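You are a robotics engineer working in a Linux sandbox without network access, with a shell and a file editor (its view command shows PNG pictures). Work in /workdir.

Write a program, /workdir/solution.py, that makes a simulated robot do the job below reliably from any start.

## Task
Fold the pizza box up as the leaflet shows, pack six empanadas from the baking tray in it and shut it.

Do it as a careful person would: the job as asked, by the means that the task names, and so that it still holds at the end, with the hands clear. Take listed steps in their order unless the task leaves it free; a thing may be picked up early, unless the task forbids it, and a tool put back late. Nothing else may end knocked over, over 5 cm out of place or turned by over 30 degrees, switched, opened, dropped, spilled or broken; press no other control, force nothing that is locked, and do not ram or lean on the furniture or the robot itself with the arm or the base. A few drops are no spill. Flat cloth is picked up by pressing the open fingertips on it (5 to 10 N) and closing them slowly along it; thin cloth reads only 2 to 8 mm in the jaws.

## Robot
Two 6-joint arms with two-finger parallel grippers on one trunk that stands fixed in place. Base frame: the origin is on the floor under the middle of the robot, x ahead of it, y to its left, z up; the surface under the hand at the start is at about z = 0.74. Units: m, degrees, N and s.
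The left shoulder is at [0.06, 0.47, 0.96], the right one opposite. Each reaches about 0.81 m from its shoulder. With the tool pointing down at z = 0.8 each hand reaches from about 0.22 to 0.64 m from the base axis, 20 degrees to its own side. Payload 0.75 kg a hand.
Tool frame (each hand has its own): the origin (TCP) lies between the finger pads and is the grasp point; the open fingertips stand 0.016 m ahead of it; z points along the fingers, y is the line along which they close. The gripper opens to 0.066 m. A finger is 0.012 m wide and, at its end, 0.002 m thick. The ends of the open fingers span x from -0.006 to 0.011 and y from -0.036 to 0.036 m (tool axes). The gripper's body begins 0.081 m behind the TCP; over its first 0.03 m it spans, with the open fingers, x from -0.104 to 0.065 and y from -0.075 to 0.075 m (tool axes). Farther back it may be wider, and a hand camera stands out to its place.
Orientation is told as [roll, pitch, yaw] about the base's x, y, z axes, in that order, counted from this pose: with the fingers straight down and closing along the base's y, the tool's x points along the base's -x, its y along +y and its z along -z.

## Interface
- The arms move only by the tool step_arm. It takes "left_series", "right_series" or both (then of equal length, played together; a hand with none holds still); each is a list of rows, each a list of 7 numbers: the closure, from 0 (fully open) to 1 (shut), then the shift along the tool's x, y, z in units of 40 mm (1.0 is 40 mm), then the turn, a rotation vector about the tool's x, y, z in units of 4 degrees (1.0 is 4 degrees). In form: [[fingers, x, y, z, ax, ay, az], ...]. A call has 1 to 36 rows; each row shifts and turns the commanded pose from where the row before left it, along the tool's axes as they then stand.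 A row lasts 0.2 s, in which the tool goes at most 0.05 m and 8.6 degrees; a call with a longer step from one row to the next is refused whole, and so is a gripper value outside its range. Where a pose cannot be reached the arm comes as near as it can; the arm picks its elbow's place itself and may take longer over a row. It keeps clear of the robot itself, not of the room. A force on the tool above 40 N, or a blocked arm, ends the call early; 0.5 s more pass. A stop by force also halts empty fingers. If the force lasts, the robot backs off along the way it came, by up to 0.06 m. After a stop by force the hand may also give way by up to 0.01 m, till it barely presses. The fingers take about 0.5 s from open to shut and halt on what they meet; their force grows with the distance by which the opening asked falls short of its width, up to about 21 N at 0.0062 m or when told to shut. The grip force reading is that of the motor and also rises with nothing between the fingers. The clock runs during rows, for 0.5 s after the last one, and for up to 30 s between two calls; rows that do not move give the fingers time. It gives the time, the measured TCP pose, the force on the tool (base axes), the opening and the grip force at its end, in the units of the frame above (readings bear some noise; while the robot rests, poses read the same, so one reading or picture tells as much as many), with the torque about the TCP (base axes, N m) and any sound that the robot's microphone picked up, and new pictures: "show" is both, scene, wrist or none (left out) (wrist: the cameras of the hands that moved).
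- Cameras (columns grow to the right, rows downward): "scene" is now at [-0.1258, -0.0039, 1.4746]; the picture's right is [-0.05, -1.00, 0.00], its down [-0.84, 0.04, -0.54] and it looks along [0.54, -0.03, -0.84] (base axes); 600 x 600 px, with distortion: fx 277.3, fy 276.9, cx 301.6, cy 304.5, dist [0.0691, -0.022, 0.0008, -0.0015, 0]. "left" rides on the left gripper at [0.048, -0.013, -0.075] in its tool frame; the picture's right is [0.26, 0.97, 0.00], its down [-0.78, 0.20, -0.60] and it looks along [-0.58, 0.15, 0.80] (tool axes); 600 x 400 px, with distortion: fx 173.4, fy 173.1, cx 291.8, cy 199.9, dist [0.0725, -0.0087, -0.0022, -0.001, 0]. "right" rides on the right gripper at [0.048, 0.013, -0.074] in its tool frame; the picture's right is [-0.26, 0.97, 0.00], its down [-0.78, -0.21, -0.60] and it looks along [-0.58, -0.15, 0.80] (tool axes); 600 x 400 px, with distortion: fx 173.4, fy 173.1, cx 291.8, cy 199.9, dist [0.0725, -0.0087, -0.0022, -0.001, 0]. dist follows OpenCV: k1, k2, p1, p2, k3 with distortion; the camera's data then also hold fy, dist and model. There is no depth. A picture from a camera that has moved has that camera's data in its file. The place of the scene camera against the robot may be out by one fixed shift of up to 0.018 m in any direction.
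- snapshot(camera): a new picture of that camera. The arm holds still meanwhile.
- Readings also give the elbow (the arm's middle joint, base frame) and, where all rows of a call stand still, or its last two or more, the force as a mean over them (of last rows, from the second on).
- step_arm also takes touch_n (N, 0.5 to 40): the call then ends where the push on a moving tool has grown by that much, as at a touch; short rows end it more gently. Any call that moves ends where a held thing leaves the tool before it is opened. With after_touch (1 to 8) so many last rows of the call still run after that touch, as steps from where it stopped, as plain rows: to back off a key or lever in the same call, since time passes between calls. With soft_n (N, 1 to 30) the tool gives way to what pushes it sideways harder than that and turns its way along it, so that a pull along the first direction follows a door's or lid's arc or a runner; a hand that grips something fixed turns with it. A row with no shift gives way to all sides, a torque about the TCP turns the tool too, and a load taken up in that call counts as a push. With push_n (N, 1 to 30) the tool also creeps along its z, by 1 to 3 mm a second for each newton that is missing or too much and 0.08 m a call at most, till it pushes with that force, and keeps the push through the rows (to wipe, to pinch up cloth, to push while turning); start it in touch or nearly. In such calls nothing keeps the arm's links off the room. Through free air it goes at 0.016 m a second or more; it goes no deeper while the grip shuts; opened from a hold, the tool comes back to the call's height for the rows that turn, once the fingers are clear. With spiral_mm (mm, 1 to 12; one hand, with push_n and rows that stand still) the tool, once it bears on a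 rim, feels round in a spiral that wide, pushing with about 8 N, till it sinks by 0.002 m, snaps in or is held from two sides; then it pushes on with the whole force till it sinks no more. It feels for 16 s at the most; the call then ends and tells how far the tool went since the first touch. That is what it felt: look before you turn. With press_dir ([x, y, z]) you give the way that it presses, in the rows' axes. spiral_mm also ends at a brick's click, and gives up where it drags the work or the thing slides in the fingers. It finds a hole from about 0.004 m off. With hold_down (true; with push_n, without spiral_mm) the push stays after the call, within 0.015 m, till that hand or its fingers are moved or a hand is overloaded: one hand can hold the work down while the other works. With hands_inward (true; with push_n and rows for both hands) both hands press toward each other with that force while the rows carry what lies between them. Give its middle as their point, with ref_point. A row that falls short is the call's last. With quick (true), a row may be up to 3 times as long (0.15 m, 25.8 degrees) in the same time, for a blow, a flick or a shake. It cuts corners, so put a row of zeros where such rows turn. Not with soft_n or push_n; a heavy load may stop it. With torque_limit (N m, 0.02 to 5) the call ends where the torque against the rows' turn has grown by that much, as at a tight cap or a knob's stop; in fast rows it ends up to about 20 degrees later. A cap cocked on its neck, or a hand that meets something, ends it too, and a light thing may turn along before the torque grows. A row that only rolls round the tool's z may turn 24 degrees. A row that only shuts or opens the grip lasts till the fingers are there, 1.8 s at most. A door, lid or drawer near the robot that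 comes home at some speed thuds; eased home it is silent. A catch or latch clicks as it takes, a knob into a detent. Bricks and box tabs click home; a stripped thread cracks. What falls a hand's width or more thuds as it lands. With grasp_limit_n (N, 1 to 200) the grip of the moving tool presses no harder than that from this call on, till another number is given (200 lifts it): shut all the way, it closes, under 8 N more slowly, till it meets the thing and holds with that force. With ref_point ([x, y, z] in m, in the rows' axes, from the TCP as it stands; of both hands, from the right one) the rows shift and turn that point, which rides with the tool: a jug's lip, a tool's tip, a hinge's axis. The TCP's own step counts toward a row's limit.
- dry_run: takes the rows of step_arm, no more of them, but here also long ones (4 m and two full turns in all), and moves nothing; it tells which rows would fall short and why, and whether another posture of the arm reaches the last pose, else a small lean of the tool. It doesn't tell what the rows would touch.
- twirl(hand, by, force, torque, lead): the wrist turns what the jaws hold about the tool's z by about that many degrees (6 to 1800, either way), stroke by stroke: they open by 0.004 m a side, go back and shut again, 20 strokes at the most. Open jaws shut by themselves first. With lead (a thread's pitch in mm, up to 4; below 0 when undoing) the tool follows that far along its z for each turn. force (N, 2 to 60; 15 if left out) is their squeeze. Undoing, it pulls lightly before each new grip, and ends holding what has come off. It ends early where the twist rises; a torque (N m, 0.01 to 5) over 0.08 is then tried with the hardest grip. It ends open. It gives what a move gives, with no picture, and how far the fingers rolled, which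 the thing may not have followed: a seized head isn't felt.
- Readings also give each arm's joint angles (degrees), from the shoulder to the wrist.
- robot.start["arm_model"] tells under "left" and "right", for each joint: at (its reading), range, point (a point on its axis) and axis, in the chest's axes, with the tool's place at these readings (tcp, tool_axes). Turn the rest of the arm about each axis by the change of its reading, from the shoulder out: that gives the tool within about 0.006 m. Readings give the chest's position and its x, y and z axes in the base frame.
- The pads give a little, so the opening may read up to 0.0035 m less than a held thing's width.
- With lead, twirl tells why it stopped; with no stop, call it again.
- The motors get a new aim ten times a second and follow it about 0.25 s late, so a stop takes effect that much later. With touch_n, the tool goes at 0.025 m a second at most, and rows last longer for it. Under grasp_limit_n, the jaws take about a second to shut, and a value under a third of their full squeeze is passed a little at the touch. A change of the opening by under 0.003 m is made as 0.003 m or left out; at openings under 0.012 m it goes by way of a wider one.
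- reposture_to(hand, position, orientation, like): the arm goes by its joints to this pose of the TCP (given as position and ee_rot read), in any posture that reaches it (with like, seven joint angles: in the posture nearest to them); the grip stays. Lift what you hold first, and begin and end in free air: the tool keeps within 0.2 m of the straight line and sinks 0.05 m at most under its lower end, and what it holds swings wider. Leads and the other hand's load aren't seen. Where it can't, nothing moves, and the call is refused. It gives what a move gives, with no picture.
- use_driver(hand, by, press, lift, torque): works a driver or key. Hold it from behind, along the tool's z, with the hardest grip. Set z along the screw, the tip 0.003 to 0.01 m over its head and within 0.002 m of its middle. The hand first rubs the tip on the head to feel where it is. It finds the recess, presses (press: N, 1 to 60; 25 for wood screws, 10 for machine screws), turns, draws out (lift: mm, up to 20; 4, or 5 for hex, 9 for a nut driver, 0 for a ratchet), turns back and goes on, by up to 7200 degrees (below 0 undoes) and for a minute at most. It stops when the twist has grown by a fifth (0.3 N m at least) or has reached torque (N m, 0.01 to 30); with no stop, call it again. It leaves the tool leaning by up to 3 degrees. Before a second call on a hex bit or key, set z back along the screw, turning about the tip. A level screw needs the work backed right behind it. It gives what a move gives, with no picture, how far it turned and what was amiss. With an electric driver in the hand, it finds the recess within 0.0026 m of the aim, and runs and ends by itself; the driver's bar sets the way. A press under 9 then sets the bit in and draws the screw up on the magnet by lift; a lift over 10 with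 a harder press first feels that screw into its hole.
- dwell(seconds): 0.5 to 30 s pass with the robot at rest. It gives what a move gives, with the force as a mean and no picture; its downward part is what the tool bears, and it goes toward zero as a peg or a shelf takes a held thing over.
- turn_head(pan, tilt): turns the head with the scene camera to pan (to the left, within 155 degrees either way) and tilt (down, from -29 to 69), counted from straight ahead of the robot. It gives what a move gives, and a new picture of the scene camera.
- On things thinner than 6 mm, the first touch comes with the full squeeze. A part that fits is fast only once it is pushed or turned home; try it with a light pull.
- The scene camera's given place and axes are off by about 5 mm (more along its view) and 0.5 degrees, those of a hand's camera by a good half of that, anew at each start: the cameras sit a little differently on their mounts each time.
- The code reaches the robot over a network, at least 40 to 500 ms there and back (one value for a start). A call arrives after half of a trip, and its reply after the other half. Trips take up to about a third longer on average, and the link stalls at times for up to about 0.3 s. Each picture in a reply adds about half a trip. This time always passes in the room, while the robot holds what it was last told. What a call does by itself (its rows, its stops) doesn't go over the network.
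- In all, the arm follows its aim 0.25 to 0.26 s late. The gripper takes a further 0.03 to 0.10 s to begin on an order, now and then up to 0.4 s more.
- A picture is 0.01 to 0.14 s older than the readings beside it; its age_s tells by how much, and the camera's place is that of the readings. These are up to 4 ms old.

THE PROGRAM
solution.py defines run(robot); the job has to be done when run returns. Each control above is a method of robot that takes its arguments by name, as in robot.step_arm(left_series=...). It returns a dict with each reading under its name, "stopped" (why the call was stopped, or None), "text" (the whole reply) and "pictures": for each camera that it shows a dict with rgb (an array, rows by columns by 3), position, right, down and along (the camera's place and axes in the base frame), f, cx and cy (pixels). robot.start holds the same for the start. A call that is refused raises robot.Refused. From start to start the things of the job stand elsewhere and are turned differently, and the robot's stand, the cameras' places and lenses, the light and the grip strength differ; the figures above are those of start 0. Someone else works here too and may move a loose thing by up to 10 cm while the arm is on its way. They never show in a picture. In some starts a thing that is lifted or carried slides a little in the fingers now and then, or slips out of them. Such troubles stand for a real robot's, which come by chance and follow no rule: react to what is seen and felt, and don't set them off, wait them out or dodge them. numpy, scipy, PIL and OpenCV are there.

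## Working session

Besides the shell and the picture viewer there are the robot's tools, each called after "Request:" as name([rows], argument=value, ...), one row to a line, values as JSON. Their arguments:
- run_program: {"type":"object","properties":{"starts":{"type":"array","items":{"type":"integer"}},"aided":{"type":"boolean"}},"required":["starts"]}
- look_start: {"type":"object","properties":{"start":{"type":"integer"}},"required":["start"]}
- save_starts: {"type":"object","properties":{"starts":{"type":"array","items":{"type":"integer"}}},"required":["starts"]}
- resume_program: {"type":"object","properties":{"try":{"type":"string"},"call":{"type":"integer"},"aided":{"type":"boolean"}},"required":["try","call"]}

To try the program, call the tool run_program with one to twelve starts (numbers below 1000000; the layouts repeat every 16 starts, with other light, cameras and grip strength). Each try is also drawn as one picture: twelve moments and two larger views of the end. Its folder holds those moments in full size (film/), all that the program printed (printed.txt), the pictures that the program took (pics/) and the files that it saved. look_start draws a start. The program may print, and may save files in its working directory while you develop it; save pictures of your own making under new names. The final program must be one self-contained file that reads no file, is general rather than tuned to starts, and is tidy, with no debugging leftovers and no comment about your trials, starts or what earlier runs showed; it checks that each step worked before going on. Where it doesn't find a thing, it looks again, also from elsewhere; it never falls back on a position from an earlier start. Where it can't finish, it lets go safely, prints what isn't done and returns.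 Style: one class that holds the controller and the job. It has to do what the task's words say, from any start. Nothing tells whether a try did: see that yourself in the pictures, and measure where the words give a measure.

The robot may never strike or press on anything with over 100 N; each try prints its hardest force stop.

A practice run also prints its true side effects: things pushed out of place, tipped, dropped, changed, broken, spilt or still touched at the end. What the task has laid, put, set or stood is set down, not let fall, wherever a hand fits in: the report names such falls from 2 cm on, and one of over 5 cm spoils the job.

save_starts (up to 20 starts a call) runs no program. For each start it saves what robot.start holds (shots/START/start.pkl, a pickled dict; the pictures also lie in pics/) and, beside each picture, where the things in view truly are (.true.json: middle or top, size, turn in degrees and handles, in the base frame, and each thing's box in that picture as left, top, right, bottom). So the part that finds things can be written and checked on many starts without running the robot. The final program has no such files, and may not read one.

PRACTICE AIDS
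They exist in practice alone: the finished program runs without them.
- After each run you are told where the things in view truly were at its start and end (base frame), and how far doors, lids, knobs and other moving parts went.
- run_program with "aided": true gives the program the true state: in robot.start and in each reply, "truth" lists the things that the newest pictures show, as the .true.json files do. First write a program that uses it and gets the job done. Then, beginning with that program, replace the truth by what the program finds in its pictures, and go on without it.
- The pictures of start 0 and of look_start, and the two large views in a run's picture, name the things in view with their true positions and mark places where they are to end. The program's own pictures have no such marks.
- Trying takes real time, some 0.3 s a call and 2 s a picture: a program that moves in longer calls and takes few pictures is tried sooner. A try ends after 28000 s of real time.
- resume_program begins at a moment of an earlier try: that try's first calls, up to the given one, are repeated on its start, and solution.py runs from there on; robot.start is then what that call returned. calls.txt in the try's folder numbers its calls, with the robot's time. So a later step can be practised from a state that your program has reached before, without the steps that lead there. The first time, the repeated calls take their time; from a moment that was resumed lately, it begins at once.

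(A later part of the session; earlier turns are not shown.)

```bash
cd /workdir; wc -l src/*; cat src/a_head.py src/b_see.py
```

```text
  134 src/a_head.py
  290 src/b_see.py
  151 src/c_core.py
   93 src/d_look.py
  211 src/e_fold.py
  167 src/f_walls.py
   83 src/g_lid.py
   58 src/h_pack.py
  135 src/i_job.py
   18 src/z_run.py
 1340 total
import re
import cv2
import numpy as np
from scipy.spatial.transform import Rotation as Rot

X, Y, Z = np.eye(3)
DOWN = np.diag([-1.0, 1.0, -1.0])
SIDE = {'left': -1, 'right': 1}
UPPER = np.array([0.06, 0.0, 0.3])
FORE, HAND = 0.3, 0.1996
FLANGE = np.array([[0, 0, 1], [0, 1, 0], [-1, 0, 0.0]])
GIVE = np.radians([0.5, 0.27, 0.22, 0.5, 0.42, 2.0])
PLAY = np.radians([0.24, 0.2, 0.34, 0.16, 0.15, 0.2])
LOWEST, HIGHEST = np.radians([[-170, -100, -74, -170, 12, -170], [170, 66, 84, 170, 122, 170]])
WIDE = 0.066
TABLE = 0.74
CARD = 0.003


def unit(v):
    v = np.array(v, float)
    return v / np.linalg.norm(v)


def rot(axis, deg):
    return Rot.from_rotvec(unit(axis) * np.radians(deg)).as_matrix()


def spin(k, a):
    c, s = np.cos(a), np.sin(a)
    M = np.eye(3)
    i, j = (k + 1) % 3, (k + 2) % 3
    M[i, i] = M[j, j] = c
    M[j, i], M[i, j] = s, -s
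    return M


def shoulder(h):
    return np.array([0.06, -0.47 * SIDE[h], 0.96])


def frames(h, q):
    S = shoulder(h)
    A = spin(2, q[0])
    B = A @ spin(1, q[1])
    C = B @ spin(1, q[2])
    D = C @ spin(0, q[3])
    F = D @ spin(1, q[4])
    E = S + B @ UPPER
    W = E + C[:, 0] * FORE
    axes = np.array([A[:, 2], A[:, 1], B[:, 1], C[:, 0], D[:, 1], F[:, 0]])
    return W + F[:, 0] * HAND, F @ spin(0, q[5]) @ FLANGE, np.array([S, S, E, W, W, W]), axes


def fk(h, q):
    return frames(h, q)[:2]


def ik(h, p, R):
    d = p - R[:, 2] * HAND - shoulder(h)
    r, far, a = np.hypot(d[0], d[1]), np.linalg.norm(d), np.linalg.norm(UPPER)
    if far > a + FORE - 1e-4:
        return None
    rise = np.arctan2(d[2], r) + np.arccos((a * a + far * far - FORE ** 2) / (2 * a * far))
    q0, q1 = np.arctan2(d[1], d[0]), np.arctan2(UPPER[2], UPPER[0]) - rise
    q2 = -np.arctan2(d[2] - a * np.sin(rise), r - a * np.cos(rise)) - q1
    M = (spin(2, q0) @ spin(1, q1 + q2)).T @ R @ FLANGE.T
    return np.array([q0, q1, q2, np.arctan2(M[1, 0], -M[2, 0]), np.arccos(np.clip(M[0, 0], -1, 1)),
                     np.arctan2(M[0, 1], M[0, 2])])


def reachable(h, pose):
    q = ik(h, *pose)
    return q is not None and bool(((LOWEST < q) & (q < HIGHEST)).all())


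def nearest(h, pose):
    """That pose, drawn toward the middle of the arm's reach as far as it needs to be."""
    middle = np.array([0.38, -0.25 * SIDE[h], pose[0][2]])
    poses = ((pose[0] + (middle - pose[0]) * f, pose[1]) for f in np.arange(0, 1, 0.025))
    return next((p for p in poses if reachable(h, p) and p[0][0] > 0.22), pose)


def yielding(h, q, load=None):
    """How far the joints give way under the arm's weight and a load (force, tool point)."""
    P, R, pts, axes = frames(h, q)
    lever = lambda at, force: (np.cross(at - pts, force) * axes).sum(1)
    w, p = lever(pts[3], -Z), lever(P, -Z)
    give = np.radians([0, 2.1 * w[1] + 0.5 * p[1], 0.5 * w[2] + 0.6 * p[2], 2 * p[3], 0.1 + 1.5 * p[4], 0])
    return give if load is None else give + GIVE * lever(P + R @ load[1], load[0])


def between(a, b, step, turn, n=1):
    rv = Rot.from_matrix(a[1].T @ b[1]).as_rotvec()
    n = int(np.ceil(max(n, np.linalg.norm(b[0] - a[0]) / step, np.degrees(np.linalg.norm(rv)) / turn) - 1e-6))
    return [(a[0] + (b[0] - a[0]) * t, a[1] @ Rot.from_rotvec(rv * t).as_matrix()) for t in np.arange(1, n + 1) / n]


def tip(side=0, width=0.0):
    """The end of one finger's pad (side 1 or -1) or the point between them, in the tool frame."""
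    return np.array([0.0025, side * width / 2, 0.016])


def at(point, R, t=tip()):
    """The pose that puts the tool point t at this place."""
    return np.array(point, float) - R @ t, R


def tool(z, y):
    z = unit(z)
    y = unit(y - z * (y @ z))
    return np.c_[np.cross(y, z), y, z]


def leaning(h, p, least=0):
    """The hand's natural posture at a place: fingers down, leaning outward as far as the reach needs."""
    v = (p - shoulder(h)) * [1, 1, 0]
    a = max(np.radians(least), np.arcsin(np.clip((np.linalg.norm(v) - 0.535) / 0.2156, 0, 0.75)))
    return tool(unit(v) * np.sin(a) - Z * np.cos(a), np.cross(Z, v))


def rim(length, d, angle, lean):
    """A raised panel's edge from a fingertip that stands d inside its crease: across the jaws, and up the finger."""
    a, b = np.radians([angle, lean])
    u, v = d + length * np.cos(a) + CARD / 2 * np.sin(a), length * np.sin(a) - CARD / 2 * (1 + np.cos(a))
    return u * np.cos(b) + v * np.sin(b), v * np.cos(b) - u * np.sin(b)


def span(length, d, angle, lean):
    """The opening at which the other finger then holds the panel at that angle."""
    if angle <= lean + 90:
        return rim(length, d, angle, lean)[0]
    a, b = np.radians([angle, lean])
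    return (d * np.sin(a) + CARD / 2 * (1 + np.cos(a))) / np.sin(a - b)


# ---- the blank: each panel's parent and outline (mm, anticlockwise, its first edge the crease)
def blank():
    panels = {'base': (None, [(-106.5, -112), (106.5, -112), (106.5, 111.3), (-106.5, 111.3)]),
              'front': ('base', [(-107.5, 111.3), (107.5, 111.3), (107.5, 160), (-107.5, 160)]),
              'top': ('front', [(-106, 160), (106, 160), (106, 167), (-106, 167)]),
              'inner': ('top', [(-103, 167), (103, 167), (102, 214.8), (-102, 214.8)]),
              'back': ('base', [(106.5, -112), (-106.5, -112), (-106.5, -162.5), (106.5, -162.5)]),
              'lid': ('back', [(101, -162.5), (-101, -162.5), (-101, -372), (101, -372)]),
              'flap': ('lid', [(97, -372), (-97, -372), (-86, -414), (86, -414)])}
    paired = {'side': ('base', [(106.5, 108), (106.5, -109), (156, -109), (156, 108)]),
              'front ear': ('side', [(109.3, 108), (154, 108), (154, 147), (143.2, 168), (109.3, 168)]),
              'back ear': ('side', [(154, -109), (109.8, -109), (109.8, -164.8), (143, -164.8), (154, -146)]),
              'wing': ('lid', [(101, -169), (101, -367), (143, -351), (143, -213), (135, -194), (122, -177.5),
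                               (112, -171)])}
    for name, (parent, outline) in paired.items():
        for s in (1, -1):
            order = outline if s > 0 else outline[1::-1] + outline[:1:-1]
            panels[name, s] = ((parent, s) if parent in paired else parent), [(s * x, y) for x, y in order]
    return {k: (parent, np.c_[np.array(o) / 1000, np.zeros(len(o))]) for k, (parent, o) in panels.items()}


PANELS = blank()
NAMES = list(PANELS)
PARENT = np.array([NAMES.index(p) if p else 0 for p, _ in PANELS.values()])
CREASE = np.array([o[0] for _, o in PANELS.values()])
AXIS = np.array([unit(o[1] - o[0]) for _, o in PANELS.values()])
CROSS = np.cross(np.eye(3)[None], AXIS[:, None])


def outlines():
    """Points along the panels' edges, and each panel's edges as lines with the inside below zero."""
    points, lines = [], np.zeros((len(NAMES), 7, 3))
    for i, (_, outline) in enumerate(PANELS.values()):
        for j, (a, b) in enumerate(zip(outline, np.roll(outline, -1, 0))):
            along, length = unit(b - a), np.linalg.norm(b - a)
            out = np.cross(along, Z)
            lines[i, j] = out[0], out[1], -out @ a
            shared = any(PARENT[k] == i and AXIS[k] @ along < -0.999 and abs((CREASE[k] - a) @ out) < 0.001
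                         for k in range(1, len(NAMES)))
            if not shared and length > 0.01:
                points += [np.r_[i, j == 0, a + along * d, along, out] for d in np.arange(0.004, length - 0.003, 0.006)]
    points = np.array(points)
    points[(points[:, 3] > 0.2147) & (abs(abs(points[:, 2]) - 0.059) < 0.017), 3] += 0.0031
    return points[:, 0].astype(int), points[:, 1] > 0, points[:, 2:5], points[:, 5:8], points[:, 8:], lines


OWNER, FOLD, SPOT, ALONG, OUT, LINES = outlines()

# The estimate: the box (x, y, yaw, height), its creases, the joints' offsets, and for each camera
# its lasting error and that of one picture.
ANGLE = {name: 3 + i for i, name in enumerate(NAMES) if i}
OFFSET = {'left': slice(18, 24), 'right': slice(24, 30)}
MOUNT = {'left': slice(30, 36), 'right': slice(36, 42), 'scene': slice(42, 48)}
JITTER = {'left': slice(48, 54), 'right': slice(54, 60), 'scene': slice(60, 66)}
# Views of the flat blank: the hand's place on it, its lean outward and aside, and its yaw.
VIEWS = {'right': [(-0.02, -0.14, 0.24, -20, 10, -20), (-0.1, -0.22, 0.24, -10, -20, 80), (0.02, -0.32, 0.1, 0, 40, 80),
                   (-0.04, -0.18, 0.1, 20, 40, 70), (0.06, -0.16, 0.1, -20, -40, 70), (-0.1, 0.02, 0.1, -20, -10, -20),
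                   (0.04, -0.02, 0.1, 40, -40, -30), (-0.08, -0.14, 0.18, 40, -20, -90), (0.1, -0.2, 0.18, 30, 40, -90),
                   (-0.04, -0.32, 0.14, -20, 40, -30)],
         'left': [(0.02, 0.2, 0.24, 10, -20, -70), (-0.02, 0, 0.24, 40, -20, 80), (-0.1, 0.02, 0.14, 20, 40, 80),
                  (0, 0.12, 0.08, 20, -40, 90), (-0.08, 0.22, 0.08, -10, -30, 50), (-0.08, 0.22, 0.14, 40, -30, 30),
                  (-0.1, 0.12, 0.14, 10, 40, -20), (0.04, 0.18, 0.1, 10, -30, -90), (-0.04, 0.2, 0.1, -20, -30, -50),
                  (0.04, 0.24, 0.08, 40, -40, -40)]}
AREA, CELL = np.array([[0.05, 0.85], [-0.75, 0.65]]), 0.002


def placed(x):
    """Each panel's turn and shift from the flat blank to the base frame."""
    a = x[3:18, None, None]
    turns = np.eye(3) + np.sin(a) * CROSS + (1 - np.cos(a)) * CROSS @ CROSS
    R, t = [spin(2, x[2])], [np.array([x[0], x[1], TABLE + CARD / 2 + x[3]])]
    for H, c, k in zip(turns[1:], CREASE[1:], PARENT[1:]):
        t.append(t[k] + R[k] @ (c - H @ c))
        R.append(R[k] @ H)
    return np.array(R), np.array(t)


def prepare(name, picture, pose=None):
    """A picture with its camera's data (against the tool, if on a hand) and the layers in which edges are sought."""
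    rgb = picture['rgb'].astype(np.float32)
    p, R = np.array(picture['position']), np.array([picture[k] for k in ('right', 'down', 'along')]).T
    if pose:
        p, R = pose[1].T @ (p - pose[0]), pose[1].T @ R
    grey = cv2.GaussianBlur(rgb.mean(2), (0, 0), 0.7)
    r, g, b = np.log(cv2.GaussianBlur(rgb, (0, 0), 1.0) + 4).transpose(2, 0, 1)
    hidden = cv2.dilate((r - b < np.interp(grey, [30, 60, 90, 150, 170], [0.9, 0.45, 0.22, 0.1, -1])).astype(np.uint8), np.ones((3, 3)))
    hidden = cv2.morphologyEx(hidden, cv2.MORPH_OPEN, np.ones((7, 7)))
    return dict(picture, name=name, p=p, R=R, q=ik(name, *pose) if pose else None, warm=r - b,
                layers=np.dstack([np.log(grey + 8), g - (r + b) / 2, 1 - hidden]).astype(np.float32))


def camera(view, x):
    error = x[MOUNT[view['name']]] + x[JITTER[view['name']]]
    p, R = view['p'] + error[:3], cv2.Rodrigues(error[3:])[0] @ view['R']
    if view['q'] is None:
        return p, R
    P, T = fk(view['name'], view['q'] + x[OFFSET[view['name']]])
    return P + T @ p, T @ R


def project(view, x, points):
    p, R = camera(view, x)
    c = (points - p) @ R
    u, v = c[:, :2].T / np.maximum(c[:, 2], 1e-3)
    k1, k2, p1, p2 = view['dist'][:4]
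    r = np.minimum(u * u + v * v, 5)
    g = 1 + k1 * r + k2 * r * r
    return np.c_[view['f'] * (u * g + 2 * p1 * u * v + p2 * (r + 2 * u * u)) + view['cx'],
                 view['fy'] * (v * g + p1 * (r + 2 * v * v) + 2 * p2 * u * v) + view['cy']]


def trace(view, x, reach=4):
    """The edges that a view should show, and how much like an edge the picture is across each (half pixels)."""
    R, t = placed(x)
    eye, own = camera(view, x)[0], R[OWNER]
    sight = eye - np.einsum('nij,nj->ni', own, SPOT) - t[OWNER]
    local = np.einsum('nji,nj->ni', own, sight)
    face, other = local[:, 2], np.einsum('ni,ni->n', R[PARENT[OWNER], :, 2], sight)
    bent = x[3 + OWNER]
    inside = (face > 0) & (other > 0)
    across = np.where(inside, np.tan(np.minimum(bent, 2) / 2), -np.sin(bent / 2)) * FOLD
    up = np.where(FOLD, np.where(inside, 1, -np.cos(bent / 2)), -np.sign(face * (local * OUT).sum(1)))
    spots = SPOT + CARD / 2 * (up[:, None] * Z - across[:, None] * OUT)
    points = np.einsum('nij,nj->ni', own, spots) + t[OWNER]
    start, way = np.einsum('kji,kj->ki', R, eye - t), np.einsum('kji,nj->nki', R, points - eye)
    depth = -start[:, 2] / np.where(way[..., 2] == 0, 1e-9, way[..., 2])
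    hit = start + way * depth[..., None] + Z
    hit = (np.einsum('nki,kei->nke', hit, LINES) <= 0).all(2) & (depth > 0) & (OWNER[:, None] != np.arange(len(R)))
    alone = ~(hit & (depth > 1)).any(1) & ~(FOLD & (face * other > 0))
    spots[:, 2] = np.where(FOLD | alone | (own[:, 2, 2] > 0.99), spots[:, 2], np.sign(face) * CARD / 2)
    points = np.einsum('nij,nj->ni', own, spots) + t[OWNER]
    uv = project(view, x, points)
    along = project(view, x, points + np.einsum('nij,nj->ni', own, ALONG) * 1e-4) - uv
    length = np.linalg.norm(along, axis=1, keepdims=True) + 1e-12
    along /= length
    normal = along[:, ::-1] * [1, -1] * -np.sign(face)[:, None]
    keep = (~(hit & (depth < 1)).any(1) & (~FOLD | (bent > 0.5)) & (length[:, 0] > 0.008)
            & (abs(uv * 2 / view['rgb'].shape[1::-1] - 1) < 1 + reach / 300).all(1))
    if keep.sum() == 0:
        return None
    uv, along, normal, alone = uv[keep], along[keep], normal[keep], alone[keep, None]
    grid = uv[:, None] + normal[:, None] * np.arange(-reach - 2, reach + 2.1, 0.5)[:, None]
    grey, hue, clear = (sum(cv2.remap(view['layers'], (grid + k * along[:, None]).astype(np.float32), None,
                                      cv2.INTER_LINEAR) for k in (-1.5, 0, 1.5)) / 3).transpose(2, 0, 1)
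    step, tint = abs(grey[:, 2:-6] - grey[:, 6:-2]), hue[:, :-8] - hue[:, 8:]
    clear = np.minimum(clear[:, :-8], clear[:, 8:]) > 0.99
    strength = np.where(alone, np.maximum(0.6 * step / 0.15 + 0.6 * tint / 0.06, 0), step / 0.15)
    faint = (FOLD & inside)[keep]
    strength[faint] = np.hypot(strength[faint], 0.4)
    return dict(view=view, owner=OWNER[keep], spots=spots[keep], uv=uv, normal=normal, clear=clear,
                strength=strength * clear, weight=np.minimum(length[keep, 0] * 15, 1) * np.where(faint, 0.6, 1))


def shifted(edges, x):
    """How far (pixels) the traced edges lie across themselves under another estimate."""
    R, t = placed(x)
    points = np.einsum('nij,nj->ni', R[edges['owner']], edges['spots']) + t[edges['owner']]
    return ((project(edges['view'], x, points) - edges['uv']) * edges['normal']).sum(1)


def linear(views, x, root, reach):
    """Edge strengths of all views, with the edges' shift for each of the directions in root."""
    traced = [e for e in (trace(v, x, reach) for v in views) if e]
    J = np.array([np.concatenate([shifted(e, x + d * 1e-4) for e in traced]) / 1e-4 for d in root.T]).T
    return J, *(np.concatenate([e[k] for e in traced]) for k in ('strength', 'clear', 'weight'))


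def likeness(strength, clear, blur):
    table = np.where(clear, np.tanh(strength), 0.3).astype(np.float32)
    return cv2.GaussianBlur(cv2.dilate(table, np.ones((1, 2 * int(blur) + 1))), (0, 1), 2 * blur)


def search(views, x, root, z, reach, wide):
    """The best guess near x + root z, by rounds of random draws."""
    J, strength, clear, weight = linear(views, x + root @ z, root, reach)
    _, size, ways = np.linalg.svd(J, full_matrices=False)
    ways = ways[size > 0.4 * np.sqrt(len(J))]
    if not len(ways):
        return z
    A, rng = (J @ ways.T).astype(np.float32), np.random.default_rng(0)
    mean, cov, rows = np.zeros(len(ways)), np.eye(len(ways)) * wide ** 2, np.arange(len(J))
    for blur in np.geomspace(max(reach / 8, 1), 0.6, 6):
        table = likeness(strength, clear, blur)
        draws = rng.multivariate_normal(mean, cov, 1200)
        draws[0] = mean
        k = np.clip((draws.astype(np.float32) @ A.T + reach) * 2 + 0.5, 0, 4 * reach).astype(int)
        score = table[rows, k] @ weight - 1.0 * ((z + draws @ ways) ** 2).sum(1)
        best = draws[np.argsort(-score)[:30]]
        mean, cov = best[:5].mean(0), np.atleast_2d(np.cov(best.T)) + 0.05 * cov
    return z + mean @ ways


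def refine(views, x, root, z):
    """Least squares onto the nearest edges; gives the step, its covariance and the share of edges found."""
    for reach, scale in ((4, 1.5), (3, 0.8), (2, 0.5)):
        J, strength, clear, weight = linear(views, x + root @ z, root, reach)
        k = np.arange(-reach, reach + 0.1, 0.5)
        j = np.argmax((strength * np.exp(-0.5 * (k / reach) ** 2))[:, 1:-1], 1) + 1
        a, b, c = (strength[np.arange(len(j)), j + d] for d in (-1, 0, 1))
        gap = k[j] + 0.25 * np.clip((a - c) / np.minimum(a - 2 * b + c, -1e-6), -2, 2)
        found = (b > 0.45) & (b >= np.maximum(a, c)) & (np.minimum(a, c) > 0)
        step = np.zeros(len(z))
        for _ in range(4):
            w = weight * found * np.tanh(b) / (scale ** 2 + (gap - J @ step) ** 2) / 4
            info = J.T @ (J * w[:, None]) + np.eye(len(z))
            step = np.linalg.solve(info, J.T @ (w * gap) - z)
        z = z + step
    seen = weight * clear[:, 2 * reach]
    return z, np.linalg.inv(info), seen @ (found & (abs(gap - J @ step) < 1.2)) / (seen.sum() + 10)


def agreement(views, x):
    traced = [e for e in (trace(v, x, 1) for v in views) if e]
    return sum((e['weight'] * e['clear'][:, 2]) @ (np.tanh(e['strength'].max(1)) - 0.5) for e in traced)


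def match(views, x, cov, guesses=()):
    """Fits the estimate to the pictures, trying each guess at some creases' angles (degrees by name).

    Gives it with its covariance and the share of the edges that were found."""
    x, cov = x.copy(), cov.copy()
    for view in views:
        cov[JITTER[view['name']], JITTER[view['name']]] = np.diag([0.0007] * 3 + [0.003] * 3) ** 2
    for name in {name for guess in guesses for name in guess}:
        cov[ANGLE[name], ANGLE[name]] = 0.07 ** 2
    size, ways = np.linalg.eigh(cov)
    root = ways[:, size > 1e-12] * np.sqrt(size[size > 1e-12])
    if not any(trace(view, x) for view in views):
        return x, cov, 0
    z, tried = search(views, x, root, search(views, x, root, np.zeros(root.shape[1]), 36, 1), 12, 0.3), []
    for guess in guesses:
        k, y = [ANGLE[name] for name in guess], x.copy()
        y[k] = np.radians(list(guess.values())) - root[k] @ z
        w = refine(views, y, root, search(views, y, root, z, 12, 0.6))[0]
        tried.append((agreement(views, y + root @ w) - 15 * abs(y[k] + root[k] @ w - x[k]).mean(), y, w))
    if tried:
        _, x, z = max(tried, key=lambda t: t[0])
    z, known, share = refine(views, x, root, z)
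    x, cov = x + root @ z, root @ known @ root.T
    x[48:], cov[48:], cov[:, 48:] = 0, 0, 0
    return x, cov, share


def from_above(view, x, image, z, cell):
    """The picture as laid on a level plane; rows run along the base's x, columns along its y."""
    u, v = np.meshgrid(np.arange(*AREA[0], cell), np.arange(*AREA[1], cell), indexing='ij')
    uv = project(view, x, np.c_[u.ravel(), v.ravel(), np.full(u.size, z)])
    return cv2.remap(image, uv.reshape(*u.shape, 2).astype(np.float32), None, cv2.INTER_LINEAR)


def locate(view, x, yaws, cell=0.005):
    """Where on the table the box's shape, as now folded, best covers what looks like card."""
    grey, hue, clear, warm = from_above(view, x, np.dstack([view['layers'], view['warm']]), TABLE, cell).transpose(2, 0, 1)
    brown = (clear > 0.9) & (warm > 0.2)
    card = np.clip((grey - np.median(grey[brown])) / 0.4, -0.5, 0.5) + np.clip((hue - np.median(hue[brown])) / 0.08, -1, 1)
    card, eye, found = np.where(brown, card, 0).astype(np.float32), camera(view, x)[0], []
    for yaw in yaws:
        shape = np.zeros((201, 201), np.float32)
        for (_, outline), R, t in zip(PANELS.values(), *placed(np.r_[x[:2], yaw, x[3:]])):
            corners = outline @ R.T + t - eye
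            corners = (eye + corners * (TABLE - eye[2]) / corners[:, 2:])[:, :2] - x[:2]
            cv2.fillConvexPoly(shape, np.round(corners[:, ::-1] / cell + 100).astype(np.int32), 1)
        score = cv2.filter2D(card, -1, shape - cv2.GaussianBlur(shape, (0, 0), 5), borderType=cv2.BORDER_CONSTANT)
        found.append((score.max(), *(AREA[:, 0] + np.array(np.unravel_index(score.argmax(), score.shape)) * cell), yaw))
    return np.r_[max(found)[1:], x[3:]]


def crust(view, x):
    """The map of the table, in cells of CELL, of what has the colour of baked dough."""
    layers = np.dstack([view['warm'], view['rgb'][..., 0]]).astype(np.float32)
    warm, red = from_above(view, x, layers, TABLE + 0.015, CELL).transpose(2, 0, 1)
    wood = (warm > 0.2) & (red > 70)
    if wood.any():
        wood = (warm > np.median(warm[wood]) + 0.22) & (red > 0.72 * np.median(red[wood]))
    return cv2.morphologyEx(wood.astype(np.uint8), cv2.MORPH_OPEN, np.ones((4, 4)))


def pastries(mask):
    """The single empanadas on that map: each one's middle and the direction of its length."""
    found = []
    for outline in cv2.findContours(mask, cv2.RETR_EXTERNAL, cv2.CHAIN_APPROX_NONE)[0]:
        points = outline[:, 0, ::-1] * CELL + AREA[:, 0]
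        m = cv2.moments(cv2.convexHull(outline))
        way = spin(2, 0.5 * np.arctan2(2 * m['mu11'], m['mu02'] - m['mu20']))[:2, :2]
        low, high = (points @ way).min(0), (points @ way).max(0)
        if (abs(high - low - [0.06, 0.034]) < [0.022, 0.017]).all() and m['m00'] * CELL ** 2 > 0.0006:
            found.append((np.r_[way @ (low + high) / 2, TABLE], np.r_[way[:, 0], 0]))
    return found
```

```bash
cd /workdir; cat src/c_core.py src/d_look.py
```

```text
class GiveUp(Exception):
    pass


class Job:
    def __init__(self, robot):
        self.robot, self.now = robot, robot.start
        self.x = np.r_[0.42, -0.1, np.zeros(64)]
        self.jaws = {h: self.now[h + '_opening'] for h in SIDE}
        self.cmd = {h: self.read(h) for h in SIDE}
        self.aim, self.way, self.bias, self.load = {}, {}, {}, {}
        self.pinched = self.taken = None
        self.clicks = 0
        self.slots = [(x, y, lean) for y, lean in ((-0.045, 20), (0.035, 8)) for x in (0.056, 0, -0.054)]
        for h in SIDE:
            self.resync(h)

    # ---- arms
    def read(self, h):
        return (np.array(self.now[h + '_position']),
                Rot.from_euler('xyz', self.now[h + '_ee_rot'], degrees=True).as_matrix() @ DOWN)

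    def joints(self, h):
        a, s = np.radians(self.now[h + '_joint angles']), SIDE[h]
        q = ik(h, *self.read(h))
        if q is None:
            q = np.array([s * a[0], a[1], a[3] - np.pi / 2, s * a[4], a[5], s * a[6]])
        return q + self.x[OFFSET[h]]

    def pose(self, h):
        return fk(h, self.joints(h))

    def point(self, h, t):
        p, R = self.pose(h)
        return p + R @ t

    def width(self, h):
        return self.now[h + '_opening']

    def force(self, h):
        return np.array(self.now[h + '_wrist_force'])

    def resync(self, h):
        q = self.joints(h)
        give, asked = yielding(h, q), ik(h, *self.cmd[h])
        self.aim[h], self.bias[h], self.load[h] = fk(h, q), np.zeros(6), (np.zeros(3), tip())
        self.way[h] = np.zeros(6) if asked is None else np.clip(
            (asked + self.x[OFFSET[h]] + give - q) / (PLAY + 0.4 * abs(give)), -1, 1)

    def reposture(self, h, p, R):
        q, s = ik(h, np.array(p, float), R) - self.x[OFFSET[h]], SIDE[h]
        p, R = fk(h, q)
        like = np.degrees([s * q[0], q[1], 0, q[2] + np.pi / 2, s * q[3], q[4], s * q[5]])
        self.now = self.robot.reposture_to(hand=h, position=p.tolist(), like=like.tolist(),
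                                           orientation=Rot.from_matrix(R @ DOWN).as_euler('xyz', degrees=True).tolist())
        self.cmd[h] = p, R
        self.resync(h)

    def lay(self, h, poses, jaws=None, load=None, step=0.025, turn=6, rows=1):
        """Commanded poses and openings that bring the soft arm through the poses, bearing the load at the last."""
        path, last = [], self.aim[h]
        jaws = np.broadcast_to(self.jaws[h] if jaws is None else jaws, len(poses))
        ramp, width = np.ndim(jaws.base) > 0, self.jaws[h]
        for pose, w in zip(poses, jaws):
            part = between(last, pose, step, turn, rows)
            path += zip(part, np.linspace(width if ramp else w, w, len(part) + 1)[1:])
            last, width = pose, w
        load, old = load or (np.zeros(3), self.load[h][1]), self.load[h]
        plan, q0, cmd = [], ik(h, *self.aim[h]), self.cmd[h]
        for i, (pose, w) in enumerate(path):
            q, f = ik(h, *pose), (i + 1) / len(path)
            if q is None:
                raise GiveUp('a place is out of reach')
            self.way[h], q0 = np.clip(self.way[h] + (q - q0) / np.radians(0.25), -1, 1), q
            give = yielding(h, q, (old[0] + (load[0] - old[0]) * f, old[1] + (load[1] - old[1]) * f))
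            nxt = fk(h, q - self.x[OFFSET[h]] - give + (PLAY + 0.4 * abs(give)) * self.way[h] + self.bias[h])
            plan += [(c, w) for c in between(cmd, nxt, 0.048, 8.4)]
            cmd = nxt
        self.aim[h], self.load[h] = last, load
        return plan

    def play(self, plans, **options):
        n = max(map(len, plans.values()))
        for i in range(0, n, 36):
            series, past = {}, {}
            for h, plan in plans.items():
                (p, R), rows = self.cmd[h], []
                past[h] = [(self.cmd[h], self.jaws[h])] + (plan + [plan[-1]] * n)[i:min(n, i + 36)]
                for (p2, R2), w in past[h][1:]:
                    turn = np.degrees(Rot.from_matrix(R.T @ R2).as_rotvec())
                    rows.append(np.r_[np.clip(1 - w / WIDE, 0, 1), R.T @ (p2 - p) / 0.04, turn / 4].tolist())
                    p, R = p2, R2
                series[h + '_series'], (self.cmd[h], self.jaws[h]) = rows, past[h][-1]
            self.now = self.robot.step_arm(**series, **options)
            self.clicks += sum(line.count('click') for line in self.now['text'].split('\n') if 'heard' in line)
            why = self.now['stopped']
            if why:
                row = re.search(r'row (\d+)', why)
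                for h in plans:
                    k = min(int(row[1]), len(past[h]) - 1) if row else 1
                    (a, _), (b, R) = past[h][k - 1][0], past[h][k][0]
                    along = (self.read(h)[0] - a) @ (b - a) / max((b - a) @ (b - a), 1e-12)
                    self.cmd[h] = self.read(h) if 'measured one' in why or not row else (a + (b - a) * along, R)
                    self.jaws[h] = past[h][k][1]
                    self.resync(h)
                return False
        return True

    def go(self, h, *poses, jaws=None, load=None, step=0.025, turn=6, rows=1, **options):
        return self.play({h: self.lay(h, poses, jaws, load, step, turn, rows)}, **options)

    def grip(self, h, width, **options):
        return self.play({h: [(self.cmd[h], width)]}, **options)

    def settle(self, h, within=0.001, tries=3):
        """Takes out what the joints' friction has left between the pose aimed at and the one read."""
        for _ in range(tries):
            if np.linalg.norm(self.aim[h][0] - self.pose(h)[0]) < within:
                return
            error = ik(h, *self.aim[h]) - self.joints(h)
            large = abs(error) > np.radians([0.08, 0.08, 0.1, 0.2, 0.2, 0.4])
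            self.bias[h] += np.where(large, 0.8 * error, 0)
            self.way[h] = np.where(large, np.sign(error), self.way[h])
            self.go(h, self.aim[h], load=self.load[h])

    def travel(self, h, pose, jaws=None):
        """A move through free air, joint by joint."""
        if not reachable(h, pose):
            raise GiveUp('a place is out of reach')
        a, b = ik(h, *self.aim[h]), ik(h, *pose)
        n = int(abs(b - a).max() / 0.11) + 1
        self.go(h, *[fk(h, a + (b - a) * (k + 1) / n) for k in range(n)], jaws=jaws, step=0.045, turn=8.2)

    def rise(self, h, z=0.86):
        p, R = self.aim[h]
        if p[2] < z - 0.005:
            self.go(h, (p + Z * 0.004, R), nearest(h, (np.r_[p[:2], z], R)))

    def over(self, h, pose, z=0.86, jaws=None):
        """Goes to a pose by way of the height z, unless it is close by."""
        p, R = pose
        if np.linalg.norm((p - self.aim[h][0])[:2]) > 0.035 or np.trace(R.T @ self.aim[h][1]) < 2.5:
            self.rise(h, z)
            self.travel(h, nearest(h, (np.r_[p[:2], max(z, p[2])], R)), jaws)
        self.go(h, pose, jaws=jaws)

    def park(self, h):
        self.rise(h, 0.88)
        self.travel(h, (np.array([0.33, -0.53 * SIDE[h], 1.0]), DOWN), WIDE)

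    # ---- seeing
    def view(self, name):
        self.now = {**self.now, **self.robot.snapshot(camera=name)}
        return prepare(name, self.now['pictures'][name], self.read(name) if name in SIDE else None)

    def box(self):
        return np.r_[self.x[:2], TABLE + self.x[3]], spin(2, self.x[2])

    def spot(self, x, y, z):
        c, B = self.box()
        return c + B @ [x, y, z]

    def angle(self, name):
        return np.degrees(self.x[ANGLE[name]])

    def survey(self):
        """Finds the blank, then uses it as a target to learn the errors of the joints and cameras."""
        for h in SIDE:
            self.park(h)
        spread = np.zeros(66)
        spread[3], spread[MOUNT['scene']] = 0.001, [0.012] * 3 + [0.01] * 3
        for h in SIDE:
            spread[OFFSET[h]], spread[MOUNT[h]] = np.radians([1.4, 0.8, 0.8, 2.5, 2.5, 2.5]), [0.003] * 3 + [0.004] * 3
        cov = self.anchor(np.diag(spread ** 2))
        for h in ('right', 'left'):
            good = 0
            for x, y, z, out, aside, yaw in VIEWS[h]:
                p = self.spot(x, y, z)
                R = tool(-Z, np.cross(Z, p - shoulder(h)))
                R = rot(-R[:, 0], aside) @ rot(R[:, 1], -out) @ rot(Z, yaw) @ R
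                if not reachable(h, (p, R)):
                    continue
                self.travel(h, (p, R))
                guess, known, share = match([self.view(h)], self.x, cov)
                if share > 0.5:
                    self.x, cov, good = guess, known, good + 1
                else:
                    cov = self.anchor(cov)
            self.resync(h)
            self.park(h)
            if good < 5:
                raise GiveUp(f'the {h} hand camera does not show the blank well enough')
        scene, spread[:42] = self.view('scene'), 0
        for _ in range(2):
            guess, _, share = match([scene], self.x, np.diag(spread ** 2))
            if share > 0.5 and np.linalg.norm((guess - self.x)[MOUNT['scene']][:3]) < 0.03:
                self.x = guess

    def anchor(self, cov):
        """Finds the blank afresh with the head, keeping what is known of the robot."""
        cov = cov.copy()
        cov[:3], cov[:, :3] = 0, 0
        cov[:3, :3] = np.diag([0.015, 0.015, 0.05]) ** 2
        for pan in (0, -25, 25, 0):
            self.robot.turn_head(pan=pan, tilt=55)
            scene = self.view('scene')
            guess, known, share = match([scene], locate(scene, self.x, np.radians(np.arange(-180, 180, 4))), cov)
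            if share > 0.4:
                self.x = guess
                return known
        raise GiveUp('the blank is not in sight')

    def look(self, *hands, guesses=()):
        """Measures the box anew; guesses tell how the creases that have been worked on may now stand."""
        views = [self.view(name) for name in ('scene',) + hands]
        cov = np.diag(np.r_[0.012, 0.012, 0.04, 0, np.where(abs(self.x[4:18]) > 0.1, 0.03, 0), np.zeros(48)] ** 2)
        guess, _, share = match(views, self.x, cov, guesses)
        if share < 0.5:
            start = locate(views[0], self.x, self.x[2] + np.radians(np.arange(-48, 49, 3)))
            guess, _, share = max((guess, _, share), match(views, start, cov, guesses), key=lambda m: m[2])
        if share > 0.33:
            self.x = guess
        return share > 0.33

    def expect(self, name, angle, low, high):
        """Notes where a crease should now stand, and gives guesses over the range in which it may."""
        self.x[ANGLE[name]] = np.radians(angle)
        return [{name: a} for a in np.linspace(low, high, int((high - low) / 9) + 2)]

    def hover(self, h, place, guesses=(), z=0.86, jaws=WIDE):
        """Brings a hand to a pose that goes with the box, looks from there, and follows if the box has gone."""
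        for k in range(4):
            pose = place()
            self.over(h, nearest(h, pose), z, jaws)
            if not self.look(h, guesses=guesses):
                self.rise(h, 0.94)
                if not self.look(h, guesses=guesses):
                    self.park(h)
                    self.look(h, guesses=guesses)
            elif np.linalg.norm(place()[0] - pose[0]) < 0.04:
                return
        raise GiveUp('the box is not where it should be')
```

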